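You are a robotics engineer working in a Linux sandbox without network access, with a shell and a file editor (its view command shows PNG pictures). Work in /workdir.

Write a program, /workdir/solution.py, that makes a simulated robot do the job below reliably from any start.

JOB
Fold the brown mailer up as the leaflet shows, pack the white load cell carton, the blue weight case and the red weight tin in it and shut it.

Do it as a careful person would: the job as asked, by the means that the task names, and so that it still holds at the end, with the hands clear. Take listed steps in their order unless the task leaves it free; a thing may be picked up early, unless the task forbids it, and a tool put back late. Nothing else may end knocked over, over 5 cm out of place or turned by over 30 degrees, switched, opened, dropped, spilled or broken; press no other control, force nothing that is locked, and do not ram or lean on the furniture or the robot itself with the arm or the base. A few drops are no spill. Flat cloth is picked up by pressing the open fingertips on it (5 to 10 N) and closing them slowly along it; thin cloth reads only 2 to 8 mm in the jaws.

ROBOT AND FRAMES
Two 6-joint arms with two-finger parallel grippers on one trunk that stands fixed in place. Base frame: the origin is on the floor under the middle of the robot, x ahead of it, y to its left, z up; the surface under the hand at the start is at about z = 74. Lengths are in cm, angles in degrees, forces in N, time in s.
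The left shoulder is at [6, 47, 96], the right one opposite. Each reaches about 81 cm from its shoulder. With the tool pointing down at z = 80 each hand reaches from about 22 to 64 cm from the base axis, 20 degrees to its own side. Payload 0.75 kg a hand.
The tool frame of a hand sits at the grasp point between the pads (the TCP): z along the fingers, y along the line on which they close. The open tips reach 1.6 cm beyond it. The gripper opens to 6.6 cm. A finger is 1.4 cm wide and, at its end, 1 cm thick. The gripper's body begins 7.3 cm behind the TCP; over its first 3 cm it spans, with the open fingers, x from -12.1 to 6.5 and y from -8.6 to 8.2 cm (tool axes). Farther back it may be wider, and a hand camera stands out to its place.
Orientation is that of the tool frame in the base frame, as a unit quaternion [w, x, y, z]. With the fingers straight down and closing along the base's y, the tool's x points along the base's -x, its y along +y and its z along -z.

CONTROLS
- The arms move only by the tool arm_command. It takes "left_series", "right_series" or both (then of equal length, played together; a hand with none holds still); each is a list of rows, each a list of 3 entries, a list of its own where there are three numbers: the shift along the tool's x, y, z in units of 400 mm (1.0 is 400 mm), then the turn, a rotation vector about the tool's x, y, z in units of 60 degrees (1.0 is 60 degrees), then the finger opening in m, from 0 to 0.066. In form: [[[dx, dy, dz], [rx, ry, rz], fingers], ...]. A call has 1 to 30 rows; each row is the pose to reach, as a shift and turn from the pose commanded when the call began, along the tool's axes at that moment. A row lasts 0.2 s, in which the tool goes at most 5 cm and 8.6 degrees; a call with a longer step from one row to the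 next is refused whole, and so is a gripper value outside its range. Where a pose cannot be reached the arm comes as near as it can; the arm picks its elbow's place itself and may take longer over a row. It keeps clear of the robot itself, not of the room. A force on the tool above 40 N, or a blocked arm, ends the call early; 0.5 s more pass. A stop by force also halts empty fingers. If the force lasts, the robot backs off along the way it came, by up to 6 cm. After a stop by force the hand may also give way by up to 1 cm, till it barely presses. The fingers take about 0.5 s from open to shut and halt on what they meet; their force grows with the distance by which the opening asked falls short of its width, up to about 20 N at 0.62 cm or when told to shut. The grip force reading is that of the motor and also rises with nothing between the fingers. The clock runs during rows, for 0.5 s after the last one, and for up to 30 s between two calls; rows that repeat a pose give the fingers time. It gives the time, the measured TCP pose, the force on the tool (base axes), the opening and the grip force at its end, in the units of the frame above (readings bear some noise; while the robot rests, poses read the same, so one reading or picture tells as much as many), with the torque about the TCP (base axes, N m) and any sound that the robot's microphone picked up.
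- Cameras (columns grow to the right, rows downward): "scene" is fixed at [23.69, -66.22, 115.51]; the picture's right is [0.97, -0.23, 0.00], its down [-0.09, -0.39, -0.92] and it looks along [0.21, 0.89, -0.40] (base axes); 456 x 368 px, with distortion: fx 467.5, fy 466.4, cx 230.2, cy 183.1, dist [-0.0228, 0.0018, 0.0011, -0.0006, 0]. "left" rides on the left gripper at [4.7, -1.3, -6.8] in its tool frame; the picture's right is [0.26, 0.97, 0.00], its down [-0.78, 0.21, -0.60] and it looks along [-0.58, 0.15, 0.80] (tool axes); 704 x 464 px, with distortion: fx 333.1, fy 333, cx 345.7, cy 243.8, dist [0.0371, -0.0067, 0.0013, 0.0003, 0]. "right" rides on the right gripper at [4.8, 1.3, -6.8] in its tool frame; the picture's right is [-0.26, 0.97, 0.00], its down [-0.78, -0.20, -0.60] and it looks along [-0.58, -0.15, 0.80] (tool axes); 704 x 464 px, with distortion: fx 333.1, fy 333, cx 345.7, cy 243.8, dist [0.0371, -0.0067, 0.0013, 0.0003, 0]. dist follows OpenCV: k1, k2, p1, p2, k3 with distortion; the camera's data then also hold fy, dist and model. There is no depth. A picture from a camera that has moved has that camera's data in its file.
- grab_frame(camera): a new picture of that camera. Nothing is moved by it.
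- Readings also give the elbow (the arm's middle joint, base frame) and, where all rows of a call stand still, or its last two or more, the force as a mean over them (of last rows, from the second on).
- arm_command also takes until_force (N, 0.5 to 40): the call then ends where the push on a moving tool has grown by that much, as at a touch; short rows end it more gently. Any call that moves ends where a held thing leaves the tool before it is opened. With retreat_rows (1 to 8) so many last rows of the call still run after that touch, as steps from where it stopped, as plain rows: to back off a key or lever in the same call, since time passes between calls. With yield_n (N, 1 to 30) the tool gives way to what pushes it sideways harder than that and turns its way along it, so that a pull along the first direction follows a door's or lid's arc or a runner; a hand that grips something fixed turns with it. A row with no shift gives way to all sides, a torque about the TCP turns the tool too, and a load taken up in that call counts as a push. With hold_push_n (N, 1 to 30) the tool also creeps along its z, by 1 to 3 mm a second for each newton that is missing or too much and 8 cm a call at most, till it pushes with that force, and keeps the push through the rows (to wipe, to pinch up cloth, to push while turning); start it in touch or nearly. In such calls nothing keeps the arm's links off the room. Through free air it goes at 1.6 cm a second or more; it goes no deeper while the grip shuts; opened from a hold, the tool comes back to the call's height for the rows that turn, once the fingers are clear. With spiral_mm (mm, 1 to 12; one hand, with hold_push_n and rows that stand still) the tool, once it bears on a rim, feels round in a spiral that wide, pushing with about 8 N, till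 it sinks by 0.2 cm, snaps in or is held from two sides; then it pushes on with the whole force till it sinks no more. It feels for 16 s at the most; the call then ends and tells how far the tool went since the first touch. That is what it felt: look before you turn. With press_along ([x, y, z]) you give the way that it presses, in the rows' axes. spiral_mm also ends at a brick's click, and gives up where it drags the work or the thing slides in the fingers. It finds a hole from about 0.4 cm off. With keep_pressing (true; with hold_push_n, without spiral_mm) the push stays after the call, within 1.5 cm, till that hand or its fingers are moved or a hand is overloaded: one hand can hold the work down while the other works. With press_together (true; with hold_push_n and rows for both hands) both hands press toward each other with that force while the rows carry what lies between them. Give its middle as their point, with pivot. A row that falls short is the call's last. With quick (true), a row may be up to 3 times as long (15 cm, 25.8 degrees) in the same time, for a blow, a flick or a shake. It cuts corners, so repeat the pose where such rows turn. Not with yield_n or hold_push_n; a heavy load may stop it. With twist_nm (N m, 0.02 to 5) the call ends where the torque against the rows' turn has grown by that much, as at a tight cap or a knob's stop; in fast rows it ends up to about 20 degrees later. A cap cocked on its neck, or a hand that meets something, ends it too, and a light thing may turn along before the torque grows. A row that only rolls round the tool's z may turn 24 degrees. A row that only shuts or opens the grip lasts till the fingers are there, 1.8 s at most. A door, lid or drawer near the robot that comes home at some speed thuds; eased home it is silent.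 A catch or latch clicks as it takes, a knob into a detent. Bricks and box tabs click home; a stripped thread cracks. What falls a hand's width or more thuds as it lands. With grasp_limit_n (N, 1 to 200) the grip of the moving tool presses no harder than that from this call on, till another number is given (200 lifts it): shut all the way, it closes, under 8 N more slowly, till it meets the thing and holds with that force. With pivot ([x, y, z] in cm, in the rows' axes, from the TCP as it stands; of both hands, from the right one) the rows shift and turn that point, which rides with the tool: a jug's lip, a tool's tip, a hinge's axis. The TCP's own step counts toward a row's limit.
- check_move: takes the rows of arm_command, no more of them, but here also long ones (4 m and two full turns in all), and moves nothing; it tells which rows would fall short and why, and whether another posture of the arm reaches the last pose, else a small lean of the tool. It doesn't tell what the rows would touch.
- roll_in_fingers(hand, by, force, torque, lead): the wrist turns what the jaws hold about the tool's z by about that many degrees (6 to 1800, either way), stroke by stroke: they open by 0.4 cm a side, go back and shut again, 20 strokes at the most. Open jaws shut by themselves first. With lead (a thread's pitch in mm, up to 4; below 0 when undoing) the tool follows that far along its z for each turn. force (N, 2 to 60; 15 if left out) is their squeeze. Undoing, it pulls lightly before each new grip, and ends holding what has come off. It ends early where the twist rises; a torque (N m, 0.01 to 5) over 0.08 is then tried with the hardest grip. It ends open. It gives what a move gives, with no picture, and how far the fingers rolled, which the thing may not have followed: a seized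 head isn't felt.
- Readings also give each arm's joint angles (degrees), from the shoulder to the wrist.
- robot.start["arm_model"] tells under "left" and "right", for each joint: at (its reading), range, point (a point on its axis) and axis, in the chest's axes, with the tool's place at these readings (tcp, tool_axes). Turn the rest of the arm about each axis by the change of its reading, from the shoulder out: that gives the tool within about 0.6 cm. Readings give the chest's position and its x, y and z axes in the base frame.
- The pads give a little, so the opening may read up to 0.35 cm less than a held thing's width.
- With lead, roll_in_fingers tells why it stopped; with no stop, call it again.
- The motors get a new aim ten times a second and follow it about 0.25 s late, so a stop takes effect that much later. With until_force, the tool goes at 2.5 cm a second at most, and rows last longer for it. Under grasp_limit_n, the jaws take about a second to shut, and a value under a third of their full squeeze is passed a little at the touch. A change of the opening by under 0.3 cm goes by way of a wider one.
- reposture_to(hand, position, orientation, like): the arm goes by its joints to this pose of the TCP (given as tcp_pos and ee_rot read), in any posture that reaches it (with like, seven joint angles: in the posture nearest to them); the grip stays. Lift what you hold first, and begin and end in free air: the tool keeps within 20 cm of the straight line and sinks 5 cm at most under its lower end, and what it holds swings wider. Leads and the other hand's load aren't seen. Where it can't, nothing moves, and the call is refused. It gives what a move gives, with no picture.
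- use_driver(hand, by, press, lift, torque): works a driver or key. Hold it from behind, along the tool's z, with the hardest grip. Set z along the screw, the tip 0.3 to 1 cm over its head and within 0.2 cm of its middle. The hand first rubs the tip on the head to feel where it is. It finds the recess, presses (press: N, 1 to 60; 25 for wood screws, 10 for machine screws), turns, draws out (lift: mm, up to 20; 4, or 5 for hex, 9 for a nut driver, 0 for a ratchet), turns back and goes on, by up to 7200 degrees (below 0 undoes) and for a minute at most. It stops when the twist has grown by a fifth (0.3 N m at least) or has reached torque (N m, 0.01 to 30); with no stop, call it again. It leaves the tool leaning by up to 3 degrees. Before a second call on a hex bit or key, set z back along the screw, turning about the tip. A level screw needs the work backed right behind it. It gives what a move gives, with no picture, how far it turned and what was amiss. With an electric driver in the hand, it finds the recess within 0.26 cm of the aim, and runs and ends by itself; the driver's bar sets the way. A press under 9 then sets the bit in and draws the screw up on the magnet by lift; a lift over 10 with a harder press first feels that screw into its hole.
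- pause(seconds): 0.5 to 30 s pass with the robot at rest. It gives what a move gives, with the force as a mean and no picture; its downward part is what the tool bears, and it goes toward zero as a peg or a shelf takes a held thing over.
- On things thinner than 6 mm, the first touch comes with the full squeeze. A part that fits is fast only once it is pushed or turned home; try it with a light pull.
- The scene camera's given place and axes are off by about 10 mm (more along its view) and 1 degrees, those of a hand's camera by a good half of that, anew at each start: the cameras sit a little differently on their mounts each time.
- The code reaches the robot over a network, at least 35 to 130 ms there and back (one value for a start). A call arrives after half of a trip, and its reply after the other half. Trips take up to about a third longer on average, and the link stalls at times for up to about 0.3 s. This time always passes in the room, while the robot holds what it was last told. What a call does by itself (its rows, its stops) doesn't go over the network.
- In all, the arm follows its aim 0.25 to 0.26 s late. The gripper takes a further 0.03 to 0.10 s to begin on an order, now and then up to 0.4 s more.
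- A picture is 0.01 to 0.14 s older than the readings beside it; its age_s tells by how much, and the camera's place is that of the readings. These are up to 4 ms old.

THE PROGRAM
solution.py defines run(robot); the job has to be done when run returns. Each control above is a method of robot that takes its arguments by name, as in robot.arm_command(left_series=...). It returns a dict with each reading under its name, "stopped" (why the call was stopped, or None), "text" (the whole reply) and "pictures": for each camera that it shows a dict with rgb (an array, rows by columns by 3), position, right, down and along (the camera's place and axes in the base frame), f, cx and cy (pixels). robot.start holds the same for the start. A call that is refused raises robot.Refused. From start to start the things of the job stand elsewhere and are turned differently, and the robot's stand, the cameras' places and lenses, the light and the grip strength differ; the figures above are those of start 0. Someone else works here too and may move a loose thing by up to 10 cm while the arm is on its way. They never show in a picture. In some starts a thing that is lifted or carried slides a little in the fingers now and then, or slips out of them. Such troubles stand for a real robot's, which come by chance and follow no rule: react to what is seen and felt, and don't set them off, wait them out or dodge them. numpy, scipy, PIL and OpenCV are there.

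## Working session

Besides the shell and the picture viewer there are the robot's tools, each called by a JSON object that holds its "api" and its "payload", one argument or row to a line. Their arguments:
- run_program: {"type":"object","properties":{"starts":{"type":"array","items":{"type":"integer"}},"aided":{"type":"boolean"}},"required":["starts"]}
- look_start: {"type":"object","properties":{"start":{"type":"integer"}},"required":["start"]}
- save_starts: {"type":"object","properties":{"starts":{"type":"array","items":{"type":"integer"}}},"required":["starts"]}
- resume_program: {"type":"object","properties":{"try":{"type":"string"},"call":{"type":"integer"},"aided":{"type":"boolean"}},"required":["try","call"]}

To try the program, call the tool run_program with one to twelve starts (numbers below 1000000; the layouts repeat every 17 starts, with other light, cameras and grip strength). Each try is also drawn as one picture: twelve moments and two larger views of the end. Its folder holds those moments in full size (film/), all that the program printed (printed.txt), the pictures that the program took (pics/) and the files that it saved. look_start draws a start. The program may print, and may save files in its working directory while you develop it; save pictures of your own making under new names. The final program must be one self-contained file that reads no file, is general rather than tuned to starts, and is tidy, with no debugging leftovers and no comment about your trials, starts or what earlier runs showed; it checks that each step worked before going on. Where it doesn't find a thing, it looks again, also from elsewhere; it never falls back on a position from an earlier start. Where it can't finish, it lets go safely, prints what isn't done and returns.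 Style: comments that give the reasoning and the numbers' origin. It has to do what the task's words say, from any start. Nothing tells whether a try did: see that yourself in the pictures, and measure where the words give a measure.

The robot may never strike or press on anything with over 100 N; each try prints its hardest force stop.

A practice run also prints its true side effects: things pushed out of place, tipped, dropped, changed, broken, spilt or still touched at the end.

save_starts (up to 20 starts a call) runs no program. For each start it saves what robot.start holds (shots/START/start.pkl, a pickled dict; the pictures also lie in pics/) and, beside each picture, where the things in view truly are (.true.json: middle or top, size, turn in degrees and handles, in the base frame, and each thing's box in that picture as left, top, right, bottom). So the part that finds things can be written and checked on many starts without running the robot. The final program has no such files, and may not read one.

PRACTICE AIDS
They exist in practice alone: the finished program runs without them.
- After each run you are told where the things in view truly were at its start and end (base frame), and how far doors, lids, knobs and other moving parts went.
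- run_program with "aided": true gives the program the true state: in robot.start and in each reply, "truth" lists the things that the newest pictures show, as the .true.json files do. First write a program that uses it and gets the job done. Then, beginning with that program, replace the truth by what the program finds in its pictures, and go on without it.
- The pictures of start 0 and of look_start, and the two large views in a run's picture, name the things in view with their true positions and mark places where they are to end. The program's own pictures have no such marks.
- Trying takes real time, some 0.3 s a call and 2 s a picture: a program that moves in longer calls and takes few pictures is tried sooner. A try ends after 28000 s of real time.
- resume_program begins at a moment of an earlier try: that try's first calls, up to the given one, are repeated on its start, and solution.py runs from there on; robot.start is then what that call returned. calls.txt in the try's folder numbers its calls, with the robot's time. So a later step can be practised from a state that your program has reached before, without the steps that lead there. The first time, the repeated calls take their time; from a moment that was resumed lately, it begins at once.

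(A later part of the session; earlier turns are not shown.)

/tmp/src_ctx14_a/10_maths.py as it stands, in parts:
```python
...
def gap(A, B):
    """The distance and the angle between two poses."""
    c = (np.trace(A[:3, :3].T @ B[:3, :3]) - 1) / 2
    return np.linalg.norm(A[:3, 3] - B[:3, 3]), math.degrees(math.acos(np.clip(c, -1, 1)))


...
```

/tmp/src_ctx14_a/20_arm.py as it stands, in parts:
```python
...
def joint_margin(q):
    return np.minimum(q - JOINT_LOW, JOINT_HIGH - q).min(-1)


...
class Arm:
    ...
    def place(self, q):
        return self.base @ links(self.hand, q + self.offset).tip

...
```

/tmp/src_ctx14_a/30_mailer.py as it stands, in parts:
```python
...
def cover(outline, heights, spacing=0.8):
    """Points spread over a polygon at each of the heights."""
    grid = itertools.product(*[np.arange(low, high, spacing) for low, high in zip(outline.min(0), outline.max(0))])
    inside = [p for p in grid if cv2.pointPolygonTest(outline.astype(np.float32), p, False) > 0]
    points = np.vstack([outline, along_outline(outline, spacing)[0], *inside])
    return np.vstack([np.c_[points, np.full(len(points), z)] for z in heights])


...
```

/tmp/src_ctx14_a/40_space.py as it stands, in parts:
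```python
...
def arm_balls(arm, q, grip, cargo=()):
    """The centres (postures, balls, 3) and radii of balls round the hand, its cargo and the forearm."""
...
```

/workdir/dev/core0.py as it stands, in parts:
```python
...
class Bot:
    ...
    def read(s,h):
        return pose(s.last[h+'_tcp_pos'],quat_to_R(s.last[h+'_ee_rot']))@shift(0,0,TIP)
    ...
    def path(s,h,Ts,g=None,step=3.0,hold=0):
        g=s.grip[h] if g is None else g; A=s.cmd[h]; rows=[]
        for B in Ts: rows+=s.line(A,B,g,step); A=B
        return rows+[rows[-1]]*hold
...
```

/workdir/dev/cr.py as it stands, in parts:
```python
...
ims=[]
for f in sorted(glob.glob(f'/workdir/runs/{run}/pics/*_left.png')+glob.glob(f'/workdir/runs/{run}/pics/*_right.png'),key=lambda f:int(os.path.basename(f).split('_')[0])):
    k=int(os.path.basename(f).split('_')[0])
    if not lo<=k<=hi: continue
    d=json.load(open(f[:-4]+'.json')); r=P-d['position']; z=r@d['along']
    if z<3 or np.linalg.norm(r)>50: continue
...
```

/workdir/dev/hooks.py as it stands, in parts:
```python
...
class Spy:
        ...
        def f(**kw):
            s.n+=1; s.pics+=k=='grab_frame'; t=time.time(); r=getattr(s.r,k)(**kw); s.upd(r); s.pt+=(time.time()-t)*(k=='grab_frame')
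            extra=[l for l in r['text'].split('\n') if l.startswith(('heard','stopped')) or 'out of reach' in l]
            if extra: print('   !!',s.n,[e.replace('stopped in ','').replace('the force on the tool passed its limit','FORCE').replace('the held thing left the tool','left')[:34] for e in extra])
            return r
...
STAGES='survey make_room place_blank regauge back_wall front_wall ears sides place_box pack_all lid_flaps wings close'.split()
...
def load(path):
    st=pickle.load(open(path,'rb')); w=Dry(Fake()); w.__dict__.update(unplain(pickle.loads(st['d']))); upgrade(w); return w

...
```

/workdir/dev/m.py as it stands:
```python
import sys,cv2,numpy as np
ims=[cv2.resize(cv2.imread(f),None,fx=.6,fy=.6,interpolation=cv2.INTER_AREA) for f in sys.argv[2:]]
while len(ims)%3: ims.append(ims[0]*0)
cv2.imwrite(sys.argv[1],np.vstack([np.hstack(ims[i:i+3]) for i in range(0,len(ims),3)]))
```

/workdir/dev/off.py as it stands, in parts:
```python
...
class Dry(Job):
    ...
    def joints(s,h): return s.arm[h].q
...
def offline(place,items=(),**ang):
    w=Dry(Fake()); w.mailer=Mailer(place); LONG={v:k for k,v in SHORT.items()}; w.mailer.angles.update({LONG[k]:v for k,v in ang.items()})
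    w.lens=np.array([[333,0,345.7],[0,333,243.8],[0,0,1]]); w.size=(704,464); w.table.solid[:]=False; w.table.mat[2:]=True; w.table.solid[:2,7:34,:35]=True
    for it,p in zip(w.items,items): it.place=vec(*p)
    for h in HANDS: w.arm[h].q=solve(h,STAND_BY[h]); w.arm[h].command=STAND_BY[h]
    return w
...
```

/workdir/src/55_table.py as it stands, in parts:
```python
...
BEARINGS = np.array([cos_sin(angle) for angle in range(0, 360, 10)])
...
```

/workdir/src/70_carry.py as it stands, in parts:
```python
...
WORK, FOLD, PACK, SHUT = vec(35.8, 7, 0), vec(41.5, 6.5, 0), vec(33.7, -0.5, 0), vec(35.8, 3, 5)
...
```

View /tmp/a.png

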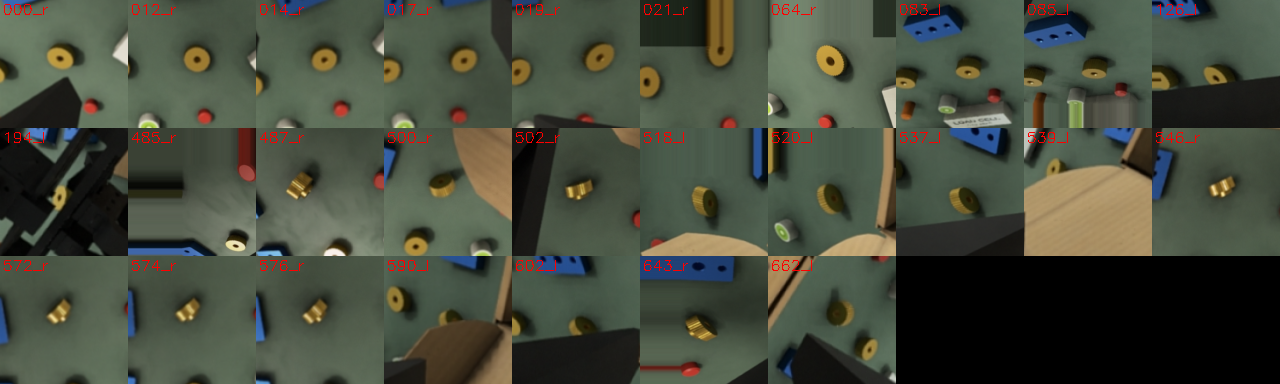

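```bash
cd /workdir; P=runs/071_start130/pics; python dev/m.py /tmp/a.png $P/158_left.png $P/182_left.png $P/215_left.png $P/286_*.png $P/290_*.png $P/521_left.png
cat > dev/kitc.py <<'E'
exec(open('/workdir/dev/off.py').read())
WORST={}
KIT=np.vstack([cover(np.array([(35,-18),(38,-18),(38,-20),(35,-20.)]),(1.2,),.5),cover(BEARINGS*1.1+(44,-19),(1.4,),.5),cover(BEARINGS*.6+(51.5,-19),(1.2,),.5),cover(np.array([(28,-19),(30,-19),(30,-28),(28,-28.)]),(3.2,),.5)])
_play=Dry.play
def play(s,series,free=False):
    names=[f.name for f in traceback.extract_stack() if f.name not in('<module>','play','work','move','<lambda>','pursue','fold','action','jaws','rise')]
    for h,rows in series.items():
        for r in rows:
            c,rad=arm_balls(s.arm[h],s.arm[h].joints(r.pose),max(r.grip,0))
            D=cdist(c[0],KIT)-rad[:,None]; i,j=np.unravel_index(D.argmin(),D.shape)
            key=(*names[:4],h)
            if D.min()<WORST.get(key,(3.0,))[0]: WORST[key]=(round(D.min(),1),'ball',i,c[0,i].round(1),'kit',KIT[j].round(1))
    return _play(s,series,free)
Dry.play=play
w=offline((38,18,-9),[(43,-12,20),(31,-11,70),(50,-10,0)])
w.table.solid[:]=False
w.table.solid[:2,cKDTree(KIT[:,:2]).query(w.table.cells)[0]<1]=True
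for name in STAGES[1:]:
    if name=='regauge': continue
    getattr(w,name)()
for k,v in WORST.items(): print(k,*v)
E
python dev/kitc.py | grep -v "room\|tight\|margin"
```

```text
   carry white right lean 0 skew 0 w 3.4 [ 43. -12.  20.] -> [ 44.  -27.5] 0
   carry blue right lean 0 skew 0 w 4.4 [ 31. -11.  70.] -> [ 33.5 -33.5] 30
   carry red right lean 0 skew 0 w 4.4 [ 50. -10.   0.] -> [ 57.5 -24.5] -30
   carry white right lean 0 skew 0 w 3.4 [ 44.  -27.5   0. ] -> [34.1  3. ] 0
   carry blue right lean 0 skew 0 w 5.6 [ 33.5 -33.5  30. ] -> [36.3 -3. ] 90
   carry red right lean 0 skew 0 w 4.4 [ 57.5 -24.5 -30. ] -> [31.4 -3.2] 0
```

View /tmp/a.png

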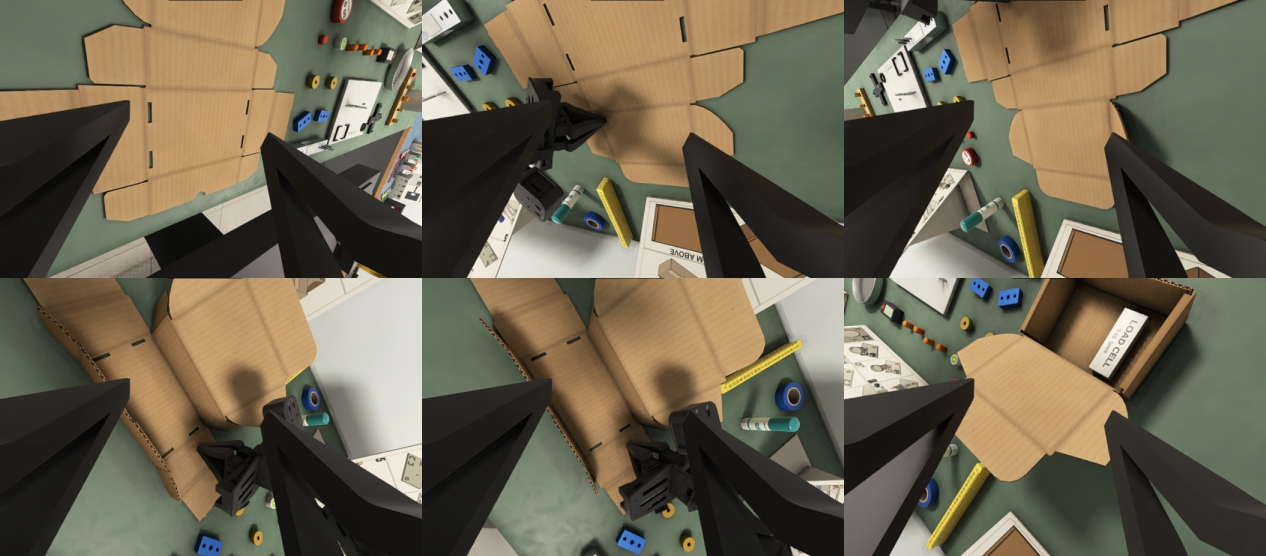

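```bash
cd /workdir; sed -i 's/(3.2,),.5)\])$/(3.2,),.5)])+(0,0,TABLE)/' dev/kitc.py; python dev/kitc.py | grep -v " room\|tight\|margin\|carry"
```

```text
('ears', 'fold_ear', 'swing', 'right') 2.6 ball 2 [ 51.6 -14.6  78.7] kit [ 51.5 -18.4  75.2]
('sides', 'roll_side', 'raise_side', 'catch_edge', 'right') 1.5 ball 30 [ 42.  -16.4  75.8] kit [ 43.3 -18.2  75.4]
('sides', 'roll_side', 'raise_side', 'right') 2.2 ball 30 [ 42.  -15.7  76.1] kit [ 43.4 -18.   75.4]
```

```bash
cd /workdir; cat > dev/top.py <<'E'
"top.py out run x0 x1 y0 y1 lo hi: top-down crops of the hand pictures that show the area's middle"
import sys,cv2,numpy as np,glob,os,json
run=sys.argv[2]; x0,x1,y0,y1,lo,hi=map(float,sys.argv[3:9]); S=8
X,Y=np.meshgrid(np.arange(x1,x0,-1/S),np.arange(y1,y0,-1/S),indexing='ij'); P=np.stack([X,Y,X*0+74.2],-1); ims=[]
for f in sorted(glob.glob(f'/workdir/runs/{run}/pics/*_left.png')+glob.glob(f'/workdir/runs/{run}/pics/*_right.png'),key=lambda f:int(os.path.basename(f).split('_')[0])):
    k=int(os.path.basename(f).split('_')[0])
    if not lo<=k<=hi: continue
    d=json.load(open(f[:-4]+'.json')); r=P-d['position']; z=np.maximum(r@d['along'],.1)
    u,v=r@d['right']/z*d['f']+d['cx'],r@d['down']/z*d['f']+d['cy']
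    im=cv2.remap(cv2.imread(f),u.astype(np.float32),v.astype(np.float32),cv2.INTER_LINEAR)
    if (im.mean(2)>50).mean()<float(os.environ.get('TH',.55)): continue
    cv2.putText(im,os.path.basename(f)[:5],(2,14),0,.5,(0,0,255),2); ims.append(im)
n=1400//ims[0].shape[1]
while len(ims)%n: ims.append(ims[0]*0)
cv2.imwrite(sys.argv[1],np.vstack([np.hstack(ims[i:i+n]) for i in range(0,len(ims),n)]))
E
python dev/top.py /tmp/a.png 071_start130 28 52 -30 -5 110 540;  python dev/top.py /tmp/b.png 071_start131 28 52 -30 -5 110 500
```

```text
(no output)
```

View /tmp/a.png

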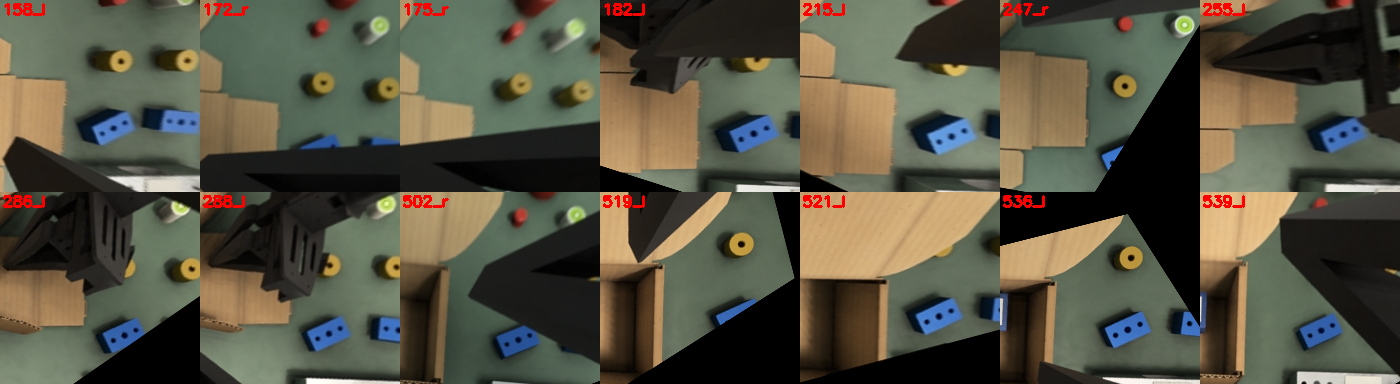

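View /tmp/b.png

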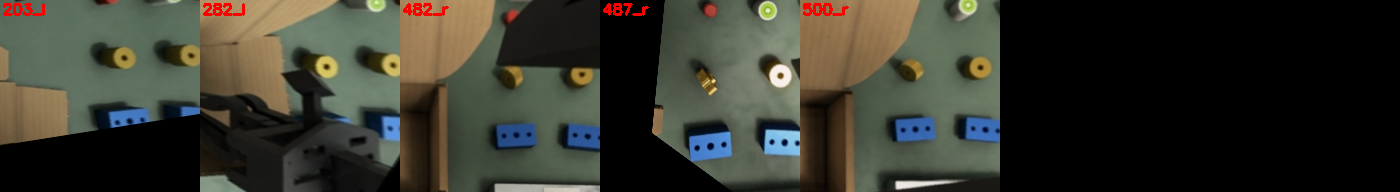

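```bash
cd /workdir; TH=0.25 python dev/top.py /tmp/a.png 071_start130 22 62 -30 14 55 160; ls runs/071_start130/film;  ls runs/071_start130/pics/*.png | sed 's/.*\///; s/.png//' | awk -F_ '$1>55&&$1<180' | tr '\n' ' '; sed -n 88,150p runs/071_start130/calls.txt | awk '{printf "%s:%s:%s ", $1,$2,substr($4,1,1)}'
```

```text
00_0s.png
01_45s.png
02_97s.png
03_153s.png
04_245s.png
05_341s.png
06_557s.png
07_781s.png
08_965s.png
09_1135s.png
10_1427s.png
11_1587s.png
056_right 058_right 061_right 066_left 068_left 080_left 084_left 086_left 097_left 101_right 103_right 115_right 128_left 144_right 155_left 158_left 160_left 162_left 164_left 168_right 170_right 172_right 175_right 88:195.0:a 89:196.3:a 90:198.1:a 91:198.1:g 92:201.4:a 93:204.1:a 94:205.2:a 95:206.6:a 96:207.6:a 97:209.2:a 98:215.8:a 99:220.2:a 100:221.8:a 101:224.5:a 102:224.6:g 103:227.2:a 104:228.3:a 105:229.7:a 106:230.9:a 107:232.5:a 108:236.8:a 109:238.0:a 110:239.4:a 111:240.6:a 112:242.2:a 113:245.4:a 114:247.0:a 115:250.0:a 116:250.1:g 117:254.3:a 118:255.9:a 119:257.1:a 120:258.5:a 121:259.6:a 122:261.0:a 123:262.4:a 124:264.0:a 125:267.2:a 126:267.2:g 127:273.7:a 128:273.8:g 129:278.6:a 130:278.6:g 131:283.5:a 132:283.6:g 133:288.2:a 134:288.2:g 135:292.4:a 136:295.6:a 137:295.7:g 138:299.5:a 139:299.6:g 140:303.0:a 141:303.1:g 142:305.9:a 143:306.0:g 144:311.5:a 145:312.9:a 146:314.3:a 147:315.3:a 148:316.7:a 149:320.0:a 150:320.1:g 
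```

View /tmp/a.png

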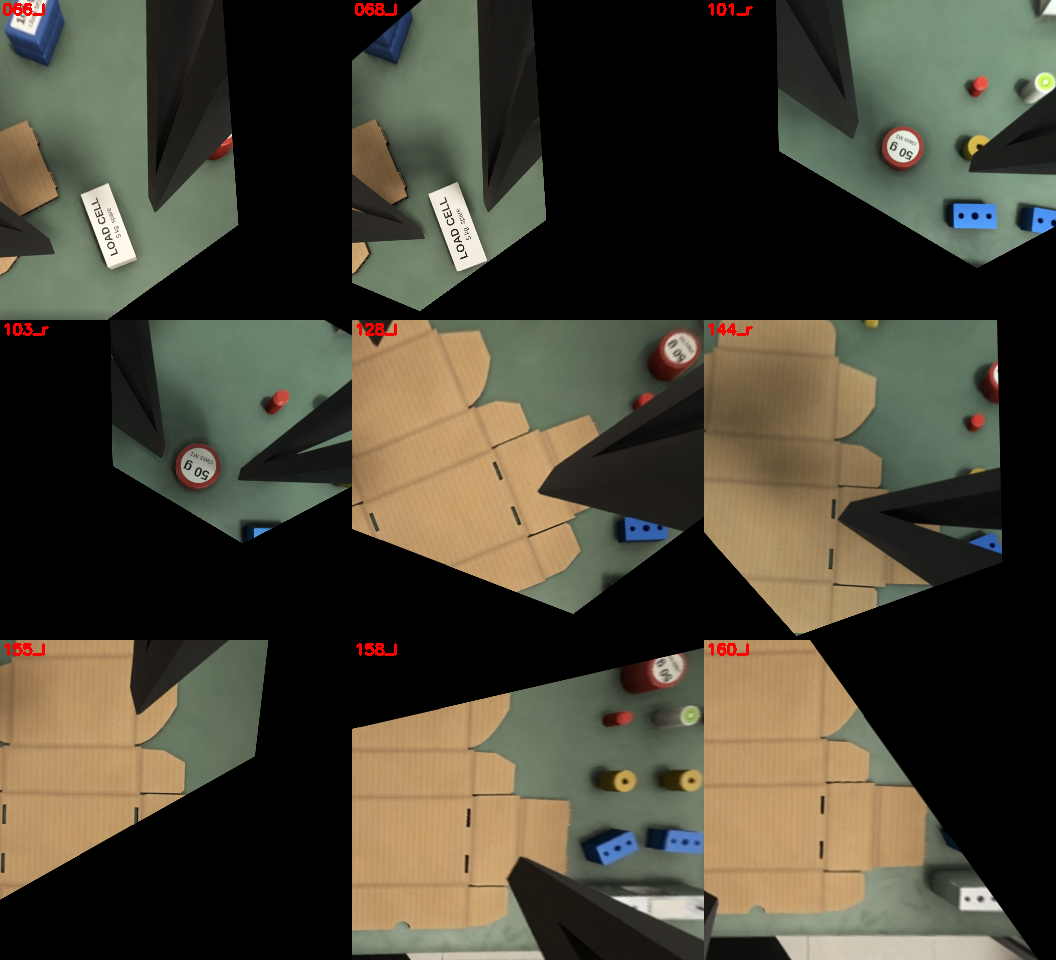

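```bash
cd /workdir; grep -n "WORK\|FOLD" src/*.py | cut -c1-150; cat > /tmp/t3.py <<'E'
import sys
exec(open('/workdir/dev/off.py').read())
dy=float(sys.argv[1]); WORK[1]+=dy; FOLD[1]+=dy
W={}
_play=Dry.play
def play(s,series,free=False):
    names=[f.name for f in traceback.extract_stack() if f.name not in('<module>','play','work','move','<lambda>','pursue','fold','action','jaws','rise','swing','stroke','touch')]
    if 'fly' not in names:
      for h,rows in series.items():
        q=s.arm[h].joints(np.array([r.pose for r in rows])); m=joint_margin(q).min(); err=max(gap(a,r.pose)[0] for a,r in zip(s.arm[h].place(q),rows))
        key=(*names[:3],h); o=W.get(key,(99,0,99)); W[key]=(min(o[0],round(m)),max(o[1],round(err,1)),min(o[2],round(abs(q[:,4]).min())))
    return _play(s,series,free)
Dry.play=play
w=offline((38,18,-9),[(43,-32,20),(31,-31,70),(55,-29,0)])
for name in ('place_blank','back_wall','front_wall','ears','sides','place_box'): getattr(w,name)()
for k,v in W.items(): print(' '.join(k),v)
E
python /tmp/t3.py 0 > /tmp/o0.txt & python /tmp/t3.py 3 > /tmp/o3.txt; wait; paste <(cut -c1-70 /tmp/o0.txt) <(sed 's/.*(/(/' /tmp/o3.txt) | column -t -s$'\t'
```

```text
src/70_carry.py:7:WORK, FOLD, PACK, SHUT = vec(35.8, 7, 0), vec(41.5, 6.5, 0), vec(33.7, -0.5, 0), vec(35.8, 3, 5)
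src/80_fold.py:198:        self.move('left', flat_pose(*FOLD + (0.3, 0, 0)) @ grip_at(92, -48, 8), pace=0.7, rest=1)
src/80_fold.py:199:        self.mailer.place = FOLD.copy()
src/90_job.py:58:        pivot = apply(flat_pose(*WORK), BLANK_CENTRE)
src/90_job.py:62:        standing = rim[rim[:, 0] < 11.5]  # the lid is in the air by the time the blank is at FOLD
src/90_job.py:65:                         + [apply(flat_pose(*place), standing) for place in steps(WORK, FOLD, 3)]
src/90_job.py:66:                         + [apply(flat_pose(*FOLD), fingers), apply(flat_pose(*PACK), rim[abs(rim).max(1) < 12])])
src/90_job.py:88:        self.pursue('slide the blank into place', lambda: self.lies_at(WORK, 1, 3.5), lambda: self.tow(WORK), self.look, 12)bash: column: command not found
```

```bash
cd /workdir; paste <(cut -c1-70 /tmp/o0.txt) <(sed 's/.*(/(/' /tmp/o3.txt)
```

```text
     tight fly left -0.7 raise_back	     tight fly left -0.7 raise_back
     room right [5.9 6.4 5.4 5.9 5.2 3.5]	     margin right -8.7 ['stroke', 'work', 'play']
place_blank tow left (18, 0, 32)	While trying to lock the right wall: the right hand cannot reach that far.
place_blank tow right (21, 0, 46)	     margin right 0.5 ['release', 'move', 'play']
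back_wall lift_wing hold right (11, 0, 21)	     room left [5.9 7.2 5.4 5.9 5.2 3.5]
back_wall lift_wing lift_flap left (16, 0, 52)	(20, 0, 30)
back_wall lift_wing lift_flap right (11, 0, 21)	(17, 0, 51)
back_wall raise_back hold right (10, 0, 20)	(12, 0, 26)
back_wall raise_back left (9, 0, 54)	(19, 0, 52)
back_wall raise_back right (24, 0, 42)	(12, 0, 26)
back_wall raise_back release right (26, 0, 43)	(14, 0, 24)
front_wall raise_front hold right (20, 0, 46)	(8, 0, 56)
front_wall raise_front lift_flap left (21, 0, 48)	(19, 0, 47)
front_wall raise_front lift_flap right (20, 0, 46)	(21, 0, 48)
ears fold_ear hold right (16, 0, 47)	(16, 0, 48)
ears fold_ear left (8, 0, 18)	(25, 0, 44)
ears fold_ear right (9, 0, 19)	(16, 0, 48)
ears fold_ear hold left (25, 0, 35)	(11, 0, 48)
sides roll_side square_walls right (15, 0, 55)	(10, 0, 20)
sides roll_side raise_side right (12, 0, 35)	(11, 0, 21)
sides roll_side raise_side left (25, 0, 35)	(24, 0, 34)
sides roll_side latch right (8, 0, 56)	(6, 0, 60)
sides roll_side latch left (25, 0, 35)	(3, 0, 34)
sides press_ridge right (21, 0, 65)	(24, 0, 34)
sides roll_side hold_for_side right (12, 0, 73)	(-9, 0, 61)
sides press_ridge left (38, 0, 51)	(24, 0, 34)
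place_box drag pinch_wall right (19, 0, 60)	(6, 0, 74)
place_box drag right (20, 0, 44)	(14, 0, 71)
	(3, 0, 82)
	(39, 0, 49)
	(29, 0, 39)
	(30, 0, 40)
```

```bash
cd /workdir; TH=0.3 python dev/top.py /tmp/a.png 071_start131 28 54 -24 10 240 470;  ls runs/071_start131/pics/*.png | sed 's/.*\///; s/.png//' | awk -F_ '$1>230&&$1<490' | tr '\n' ' '
```

```text
235_left 243_left 273_left 282_left 302_left 321_left 330_right 350_right 367_right 419_right 424_left 472_left 482_right 485_right 487_right 
```

View /tmp/a.png

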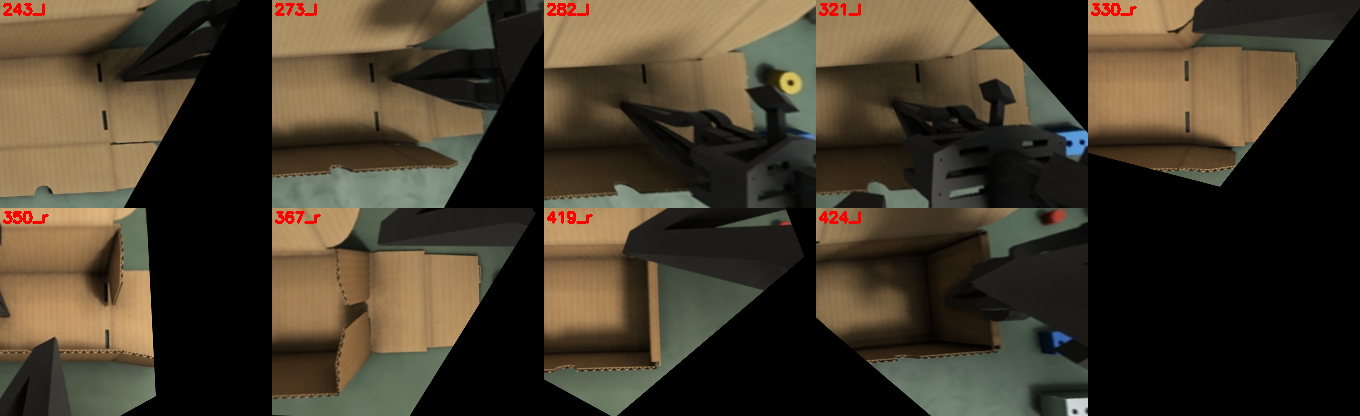

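```bash
cd /workdir; sed -n 95,223p src/20_arm.py; cat dev/b.sh; cat dev/hooks.py | head -70
```

```text
        self.way = np.clip(self.way + (q - self.q) / 0.1, -1, 1)
        self.q = q
        L = links(self.hand, q)
        # The upper arm, the forearm and the hand weigh about 8 N each.
        centres = [(L.origins[1] + L.origins[2]) / 2, (L.origins[2] + L.origins[3]) / 2,
                   apply(L.tip, (-1.5, 0, 9.5 - HAND_LENGTH))]
        weight = sum(joint_torques(L, centre, -8 * EZ) * (np.arange(6) < carriers)
                     for centre, carriers in zip(centres, (2, 3, 6)))
        play = JOINT_PLAY + vec(0, 0.09, 0, 0, 0, 0) * abs(weight)
        ahead = play * self.way - JOINT_SAG * weight - self.bias
        if load is not None:
            torque = joint_torques(L, L.tip[:3, 3], load[:3])
            if len(load) == 6:
                torque = torque + L.axes @ load[3:] / 100
            ahead = ahead + np.degrees(torque / JOINT_STIFFNESS)
        return links(self.hand, q + ahead).tip


class Hands:
    """Moves the two hands through true poses in the base frame."""

    def __init__(self, robot):
        self.robot, self.reply, self.heard = robot, robot.start, ''
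        self.arm = {hand: Arm(hand, self.reading(hand)) for hand in HANDS}
        self.unsure = set(HANDS)  # hands whose commanded pose is known only roughly

    def reading(self, hand):
        w, x, y, z = self.reply[hand + '_ee_rot']
        return pose(self.reply[hand + '_tcp_pos'], Rotation.from_quat([x, y, z, w]).as_matrix()) @ shift(0, 0, TIP)

    def joints(self, hand):
        return solve(hand, self.reading(hand))

    def tip(self, hand):
        return self.arm[hand].place(self.joints(hand))

    def aim(self, hand):
        return self.arm[hand].aim

    def width(self, hand):
        return self.reply[hand + '_gripper_width']

    def call(self, control, **arguments):
        """Use one of the robot's controls, and note its readings and what the microphone heard."""
        try:
            self.reply = getattr(self.robot, control)(**arguments)
        except self.robot.Refused as refusal:
            self.unsure.update(HANDS)
            raise Snag(f'{control} was refused: {refusal}')
        self.heard += ' '.join(line for line in self.reply['text'].split('\n') if line.startswith('heard'))

    def wait(self, seconds):
        self.call('pause', seconds=seconds)

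    def anchor(self, hand):
        """Rows count from the commanded pose, which no reading gives; one absolute move makes it known."""
        arm = self.arm[hand]
        T = arm.lead(arm.q)
        x, y, z, w = Rotation.from_matrix(T[:3, :3]).as_quat()
        try:
            self.call('reposture_to', hand=hand, position=apply(T, (0, 0, -TIP)).tolist(), orientation=[w, x, y, z],
                      like=self.reply[hand + '_joint angles'])
        except Snag:
            return
        arm.command = T
        self.unsure.discard(hand)

    def encode(self, hand, rows):
        """Rows of true poses as rows of arm_command."""
        arm, back, encoded = self.arm[hand], shift(0, 0, -TIP), []
        origin = inv(arm.command @ back)
        for row in rows:
            T = arm.lead(arm.joints(row.pose), row.load)
            distance, angle = gap(arm.command @ back, T @ back)
            # A row may go 5 cm and 8.6 degrees; what is cut off here is made up in the next one.
            arm.command = blend(arm.command, T, 1 / max(1, distance / 4.7, angle / 8.4))
            arm.grip = float(np.clip(row.grip, 0, 6.6))
            step = origin @ arm.command @ back
            encoded.append([(step[:3, 3] / 40).tolist(), (turn_of(step[:3, :3]) / 60).tolist(),
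                            min(arm.grip / 100, 0.066)])
        return encoded

    def play(self, series, free=False):
        """Play rows for one hand or both. Returns False where something left the fingers on the way.

        In free air the joints' remaining lag is learnt at the end; in touch it would be the load's.
        """
        for hand, rows in series.items():
            if joint_margin(self.arm[hand].joints(np.array([row.pose for row in rows])))[1:].min(initial=0) < -4:
                raise Snag(f'the {hand} hand cannot reach that far')
        count = max(len(rows) for rows in series.values())
        for first in range(0, count, 30):
            span = range(first, min(count, first + 30))
            calls = {hand + '_series': self.encode(hand, [rows[min(k, len(rows) - 1)] for k in span])
                     for hand, rows in series.items()}
            self.call('arm_command', **calls)
            lines = self.reply['text'].split('\n')
            trouble = self.reply['stopped'] or next((line for line in lines if 'out of reach' in line), None)
            if trouble:
                # The command is now the pose measured at the stop, and the arm has since sagged below it.
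                for hand in series:
                    arm = self.arm[hand]
                    arm.q, arm.way = self.joints(hand), np.zeros(6)
                    arm.command = arm.lead(arm.q)
                    self.unsure.add(hand)
                if 'left the tool' in trouble:
                    return False
                raise Snag(trouble)
        if free:
            for hand in series:
                self.arm[hand].bias += 0.6 * np.clip(self.joints(hand) - self.arm[hand].q, -1.5, 1.5)
        return True

    def line(self, hand, poses, grip=None, pace=2.0, rest=0, load=None):
        """Rows straight through the poses at pace cm a row, and rest more rows at the last one."""
        grip = self.arm[hand].grip if grip is None else grip
        A, rows = self.aim(hand), []
        for B in poses:
            distance, angle = gap(A, B)
            count = max(1, math.ceil(max(distance / pace, angle / min(6.5, 5 * pace))))
            rows += [Row(blend(A, B, s), grip, load) for s in steps(0, 1, count)]
            A = B
        return rows + rows[-1:] * rest

    def move(self, hand, *poses, grip=None, pace=2.0, rest=0, load=None, free=False):
        return self.play({hand: self.line(hand, poses, grip, pace, rest, load)}, free)

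    def jaws(self, hand, grip):
        return self.move(hand, self.aim(hand), grip=grip, rest=3)
#!/bin/bash
# usage: b.sh [ckpt.pkl ...] < script      (dev build: src + hooks + script)
cd /workdir
{ cat src/[0-9]*.py; echo "STATES=["; for f in "$@"; do echo "'$(base64 -w0 $f)',"; done; echo "]"; cat dev/hooks.py; cat; } > solution.py
python -c "import ast;ast.parse(open('solution.py').read())"
for f in "$@"; do python -c "import pickle,numpy;print('$f resume at',pickle.load(open('$f','rb'))['n'])"; done
true

# ======================= DEV HOOKS
import pickle,base64,time,traceback
np.set_printoptions(suppress=True,linewidth=170,precision=2)
CAL={'left':([0.48,-0.1,-0.64-0.25,-1.23,2.44,-0.71],[-0.21,0.14,-0.29,0.53,-0.11,-0.08-0.2]),'right':([0.54,0.63,-0.71-0.12,-1.22,-1.33,1.99],[0.46,-0.11,-0.46,-0.54,0.17,0.27])}
NAMES={'front wall':'front','back wall':'back','lid':'lid','tuck flap':'tuck'}
for _s in HANDS: NAMES.update({_s+' '+a:_s+' '+b for a,b in(('front ear','front ear'),('back ear','back ear'),('outer wall','outer'),('wall top','top'),('inner wall','inner'),('lid wing','wing'))})
SHORT={k:(k if ' ' not in k else k[0].upper()+k.split(' ',1)[1].replace('front ','f').replace('back ','b')) for k in CREASES}
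class Spy:
    def __init__(s,r,n=0): s.r=r; s.n=n; s.start=r.start; s.Refused=r.Refused; s.ang={}; s.things={}; s.place=None; s.tilt=0; s.seen=set(); s.upd(r.start); s.pics=0; s.pt=0
    def upd(s,r):
        s.seen=set()
        for t in r.get('truth') or []:
            s.things[t['name']]=t
            if t['name']=='brown mailer': s.place=vec(*t['centre'][:2],wrap(t['yaw']+90)); s.tilt=t['tilt']
            elif 'now' in t and t['name'][13:] in NAMES: s.ang[NAMES[t['name'][13:]]]=t['now']; s.seen.add(NAMES[t['name'][13:]])
    def __getattr__(s,k):
        def f(**kw):
            s.n+=1; s.pics+=k=='grab_frame'; t=time.time(); r=getattr(s.r,k)(**kw); s.upd(r); s.pt+=(time.time()-t)*(k=='grab_frame')
            extra=[l for l in r['text'].split('\n') if l.startswith(('heard','stopped')) or 'out of reach' in l]
            if extra: print('   !!',s.n,[e.replace('stopped in ','').replace('the force on the tool passed its limit','FORCE').replace('the held thing left the tool','left')[:34] for e in extra])
            return r
        return f
def say(w,label,h,keys=''):
    r=w.reply; s=w.robot; M=w.mailer.pose
    print(f"{r['time_s']:4.0f} {label:8s}",h[0],(inv(M)@w.tip(h))[:3,3].round(1),'e',(M[:3,:3].T@(w.tip(h)-w.aim(h))[:3,3]).round(1),'F',np.round(r[h+'_force']).astype(int),'g',round(w.width(h),2),round(r[h+'_gripper_force']),'o',np.round(r[OTHER[h]+'_force']).astype(int),'dM',None if s.place is None else (s.place-w.mailer.place).round(1),s.tilt,' '.join(f"{SHORT[k]}{'=' if k in s.seen else '~'}{v:.0f}" for k,v in s.ang.items() if SHORT[k] in keys.split()))
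def sync(w):
    w.robot.grab_frame(camera='scene'); w.mailer.place=w.robot.place.copy(); w.mailer.angles.update(w.robot.ang)
def ckpt(w,name):
    d={k:v for k,v in w.__dict__.items() if k not in('robot','reply')}
    pickle.dump(dict(n=w.robot.n,ang=w.robot.ang,d=pickle.dumps(plain(d))),open(f'ck_{name}.pkl','wb')); print('CKPT',name,w.robot.n,'t',round(w.reply['time_s']),'pics',w.robot.pics,'cpu',round(time.process_time()))
def plain(o):
    if isinstance(o,dict): return {k:plain(v) for k,v in o.items()}
    if isinstance(o,list): return [plain(v) for v in o]
    if type(o).__name__ in('Sighting','Hold'): return ('#',type(o).__name__,tuple(o))
    if type(o).__name__ in('Arm','Mailer','Item','Table'): return ('@',type(o).__name__,plain(o.__dict__))
    return o
def unplain(o):
    if isinstance(o,dict): return {k:unplain(v) for k,v in o.items()}
    if isinstance(o,list): return [unplain(v) for v in o]
    if isinstance(o,tuple) and len(o)==3 and isinstance(o[0],str):
        if o[0]=='#': return globals()[o[1]](*o[2])
        if o[0]=='@': x=object.__new__(globals()[o[1]]); x.__dict__.update(unplain(o[2])); return x
    return o
def resume(cls,robot):
    if not STATES or robot.start['time_s']<1: return cls(Spy(robot))
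    st=min((pickle.loads(base64.b64decode(x)) for x in STATES),key=lambda st:sum(abs(unplain(pickle.loads(st['d']))['arm'][h].q-Hands(robot).joints(h)).sum() for h in HANDS)); w=cls(Spy(robot,st['n'])); w.robot.ang={**st['ang'],**w.robot.ang}; w.__dict__.update(unplain(pickle.loads(st['d']))); upgrade(w); return w
def upgrade(w):
    w.__dict__.setdefault('relayed',[])
    for a in w.arm.values(): a.__dict__.setdefault('gains',None)
    for i in w.items: i.opening=min(6.6,i.width+2.8); i.packed_by=i.length if i.length<6 else i.width
def items_line(w):
    out=[]
    for it in w.items:
        t=w.robot.things.get(it.name)
        out.append(f"{it.colour} {None if it.place is None else np.round(it.place,1)}"+('' if t is None or it.place is None else f" err{np.round(it.place[:2]-t['centre'][:2],1)}"))
    return ' '.join(out)
_look,_recognise,_touch=Worker.look,recognise,Worker.touch
SHARES=[]; DOUBT=[]
def recognise(m,v,g,s):
    d,sh=_recognise(m,v,g,s); SHARES.append(round(sh,2)); DOUBT[:]=[d]; return d,sh
def look(w,*names):
    SHARES.clear(); moved=set(names)|{k for o in w.outcomes for k in o}; v=_look(w,*names); s=w.robot; m=w.mailer
    bad=[k for k in CREASES if k in moved or (k in s.seen and abs(s.ang[k]-m.angles[k])>6)]
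    print(f"  {w.reply['time_s']:4.0f} #{s.n} look",''.join(x.hand[0] for x in v),[float(x) for x in SHARES],DOUBT[0][:3].round(1),m.place.round(1),'' if s.place is None else (m.place-s.place).round(1),' '.join(f"{SHORT[k]} {m.angles[k]:.0f}"+(f"({DOUBT[0][3+CREASES.index(k)]:.0f})" if k in names else '')+(f"/{s.ang[k]:.0f}" if k in s.seen else '') for k in bad)); return v
def touch(w,h,T,f):
    R=_touch(w,h,T,f); print(f"   touch {h[0]} rise {R[2,3]-T[2,3]:.2f} e",(w.tip(h)-R)[:3,3].round(1),'Fz',round(w.reply[h+'_force'][2])); return R
Worker.look,Worker.touch=look,touch
def draw_table(w,name='map.png'):
    t=w.table; h=np.logical_and.accumulate(t.solid).sum(0); im=np.dstack([h*50,h*50+t.mat*60,h*50]).clip(0,255).astype(np.uint8); im=cv2.resize(im,None,fx=6,fy=6,interpolation=cv2.INTER_NEAREST)
```

```bash
cd /workdir; ls runs/071_start131/pics/*.png | sed 's/.*\///; s/.png//' | awk -F_ '$1>480&&$1<600' | tr '\n' ' '; P=runs/071_start131/pics; python dev/m.py /tmp/a.png $P/537_*.png $P/539_*.png $P/54[0-9]_*.png $P/55[0-9]_*.png
```

```text
482_right 485_right 487_right 490_right 500_right 502_right 506_left 508_left 518_left 520_left 523_left 525_left 537_left 539_left 542_right 544_right 546_right 559_right 572_right 574_right 576_right 590_left 
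```

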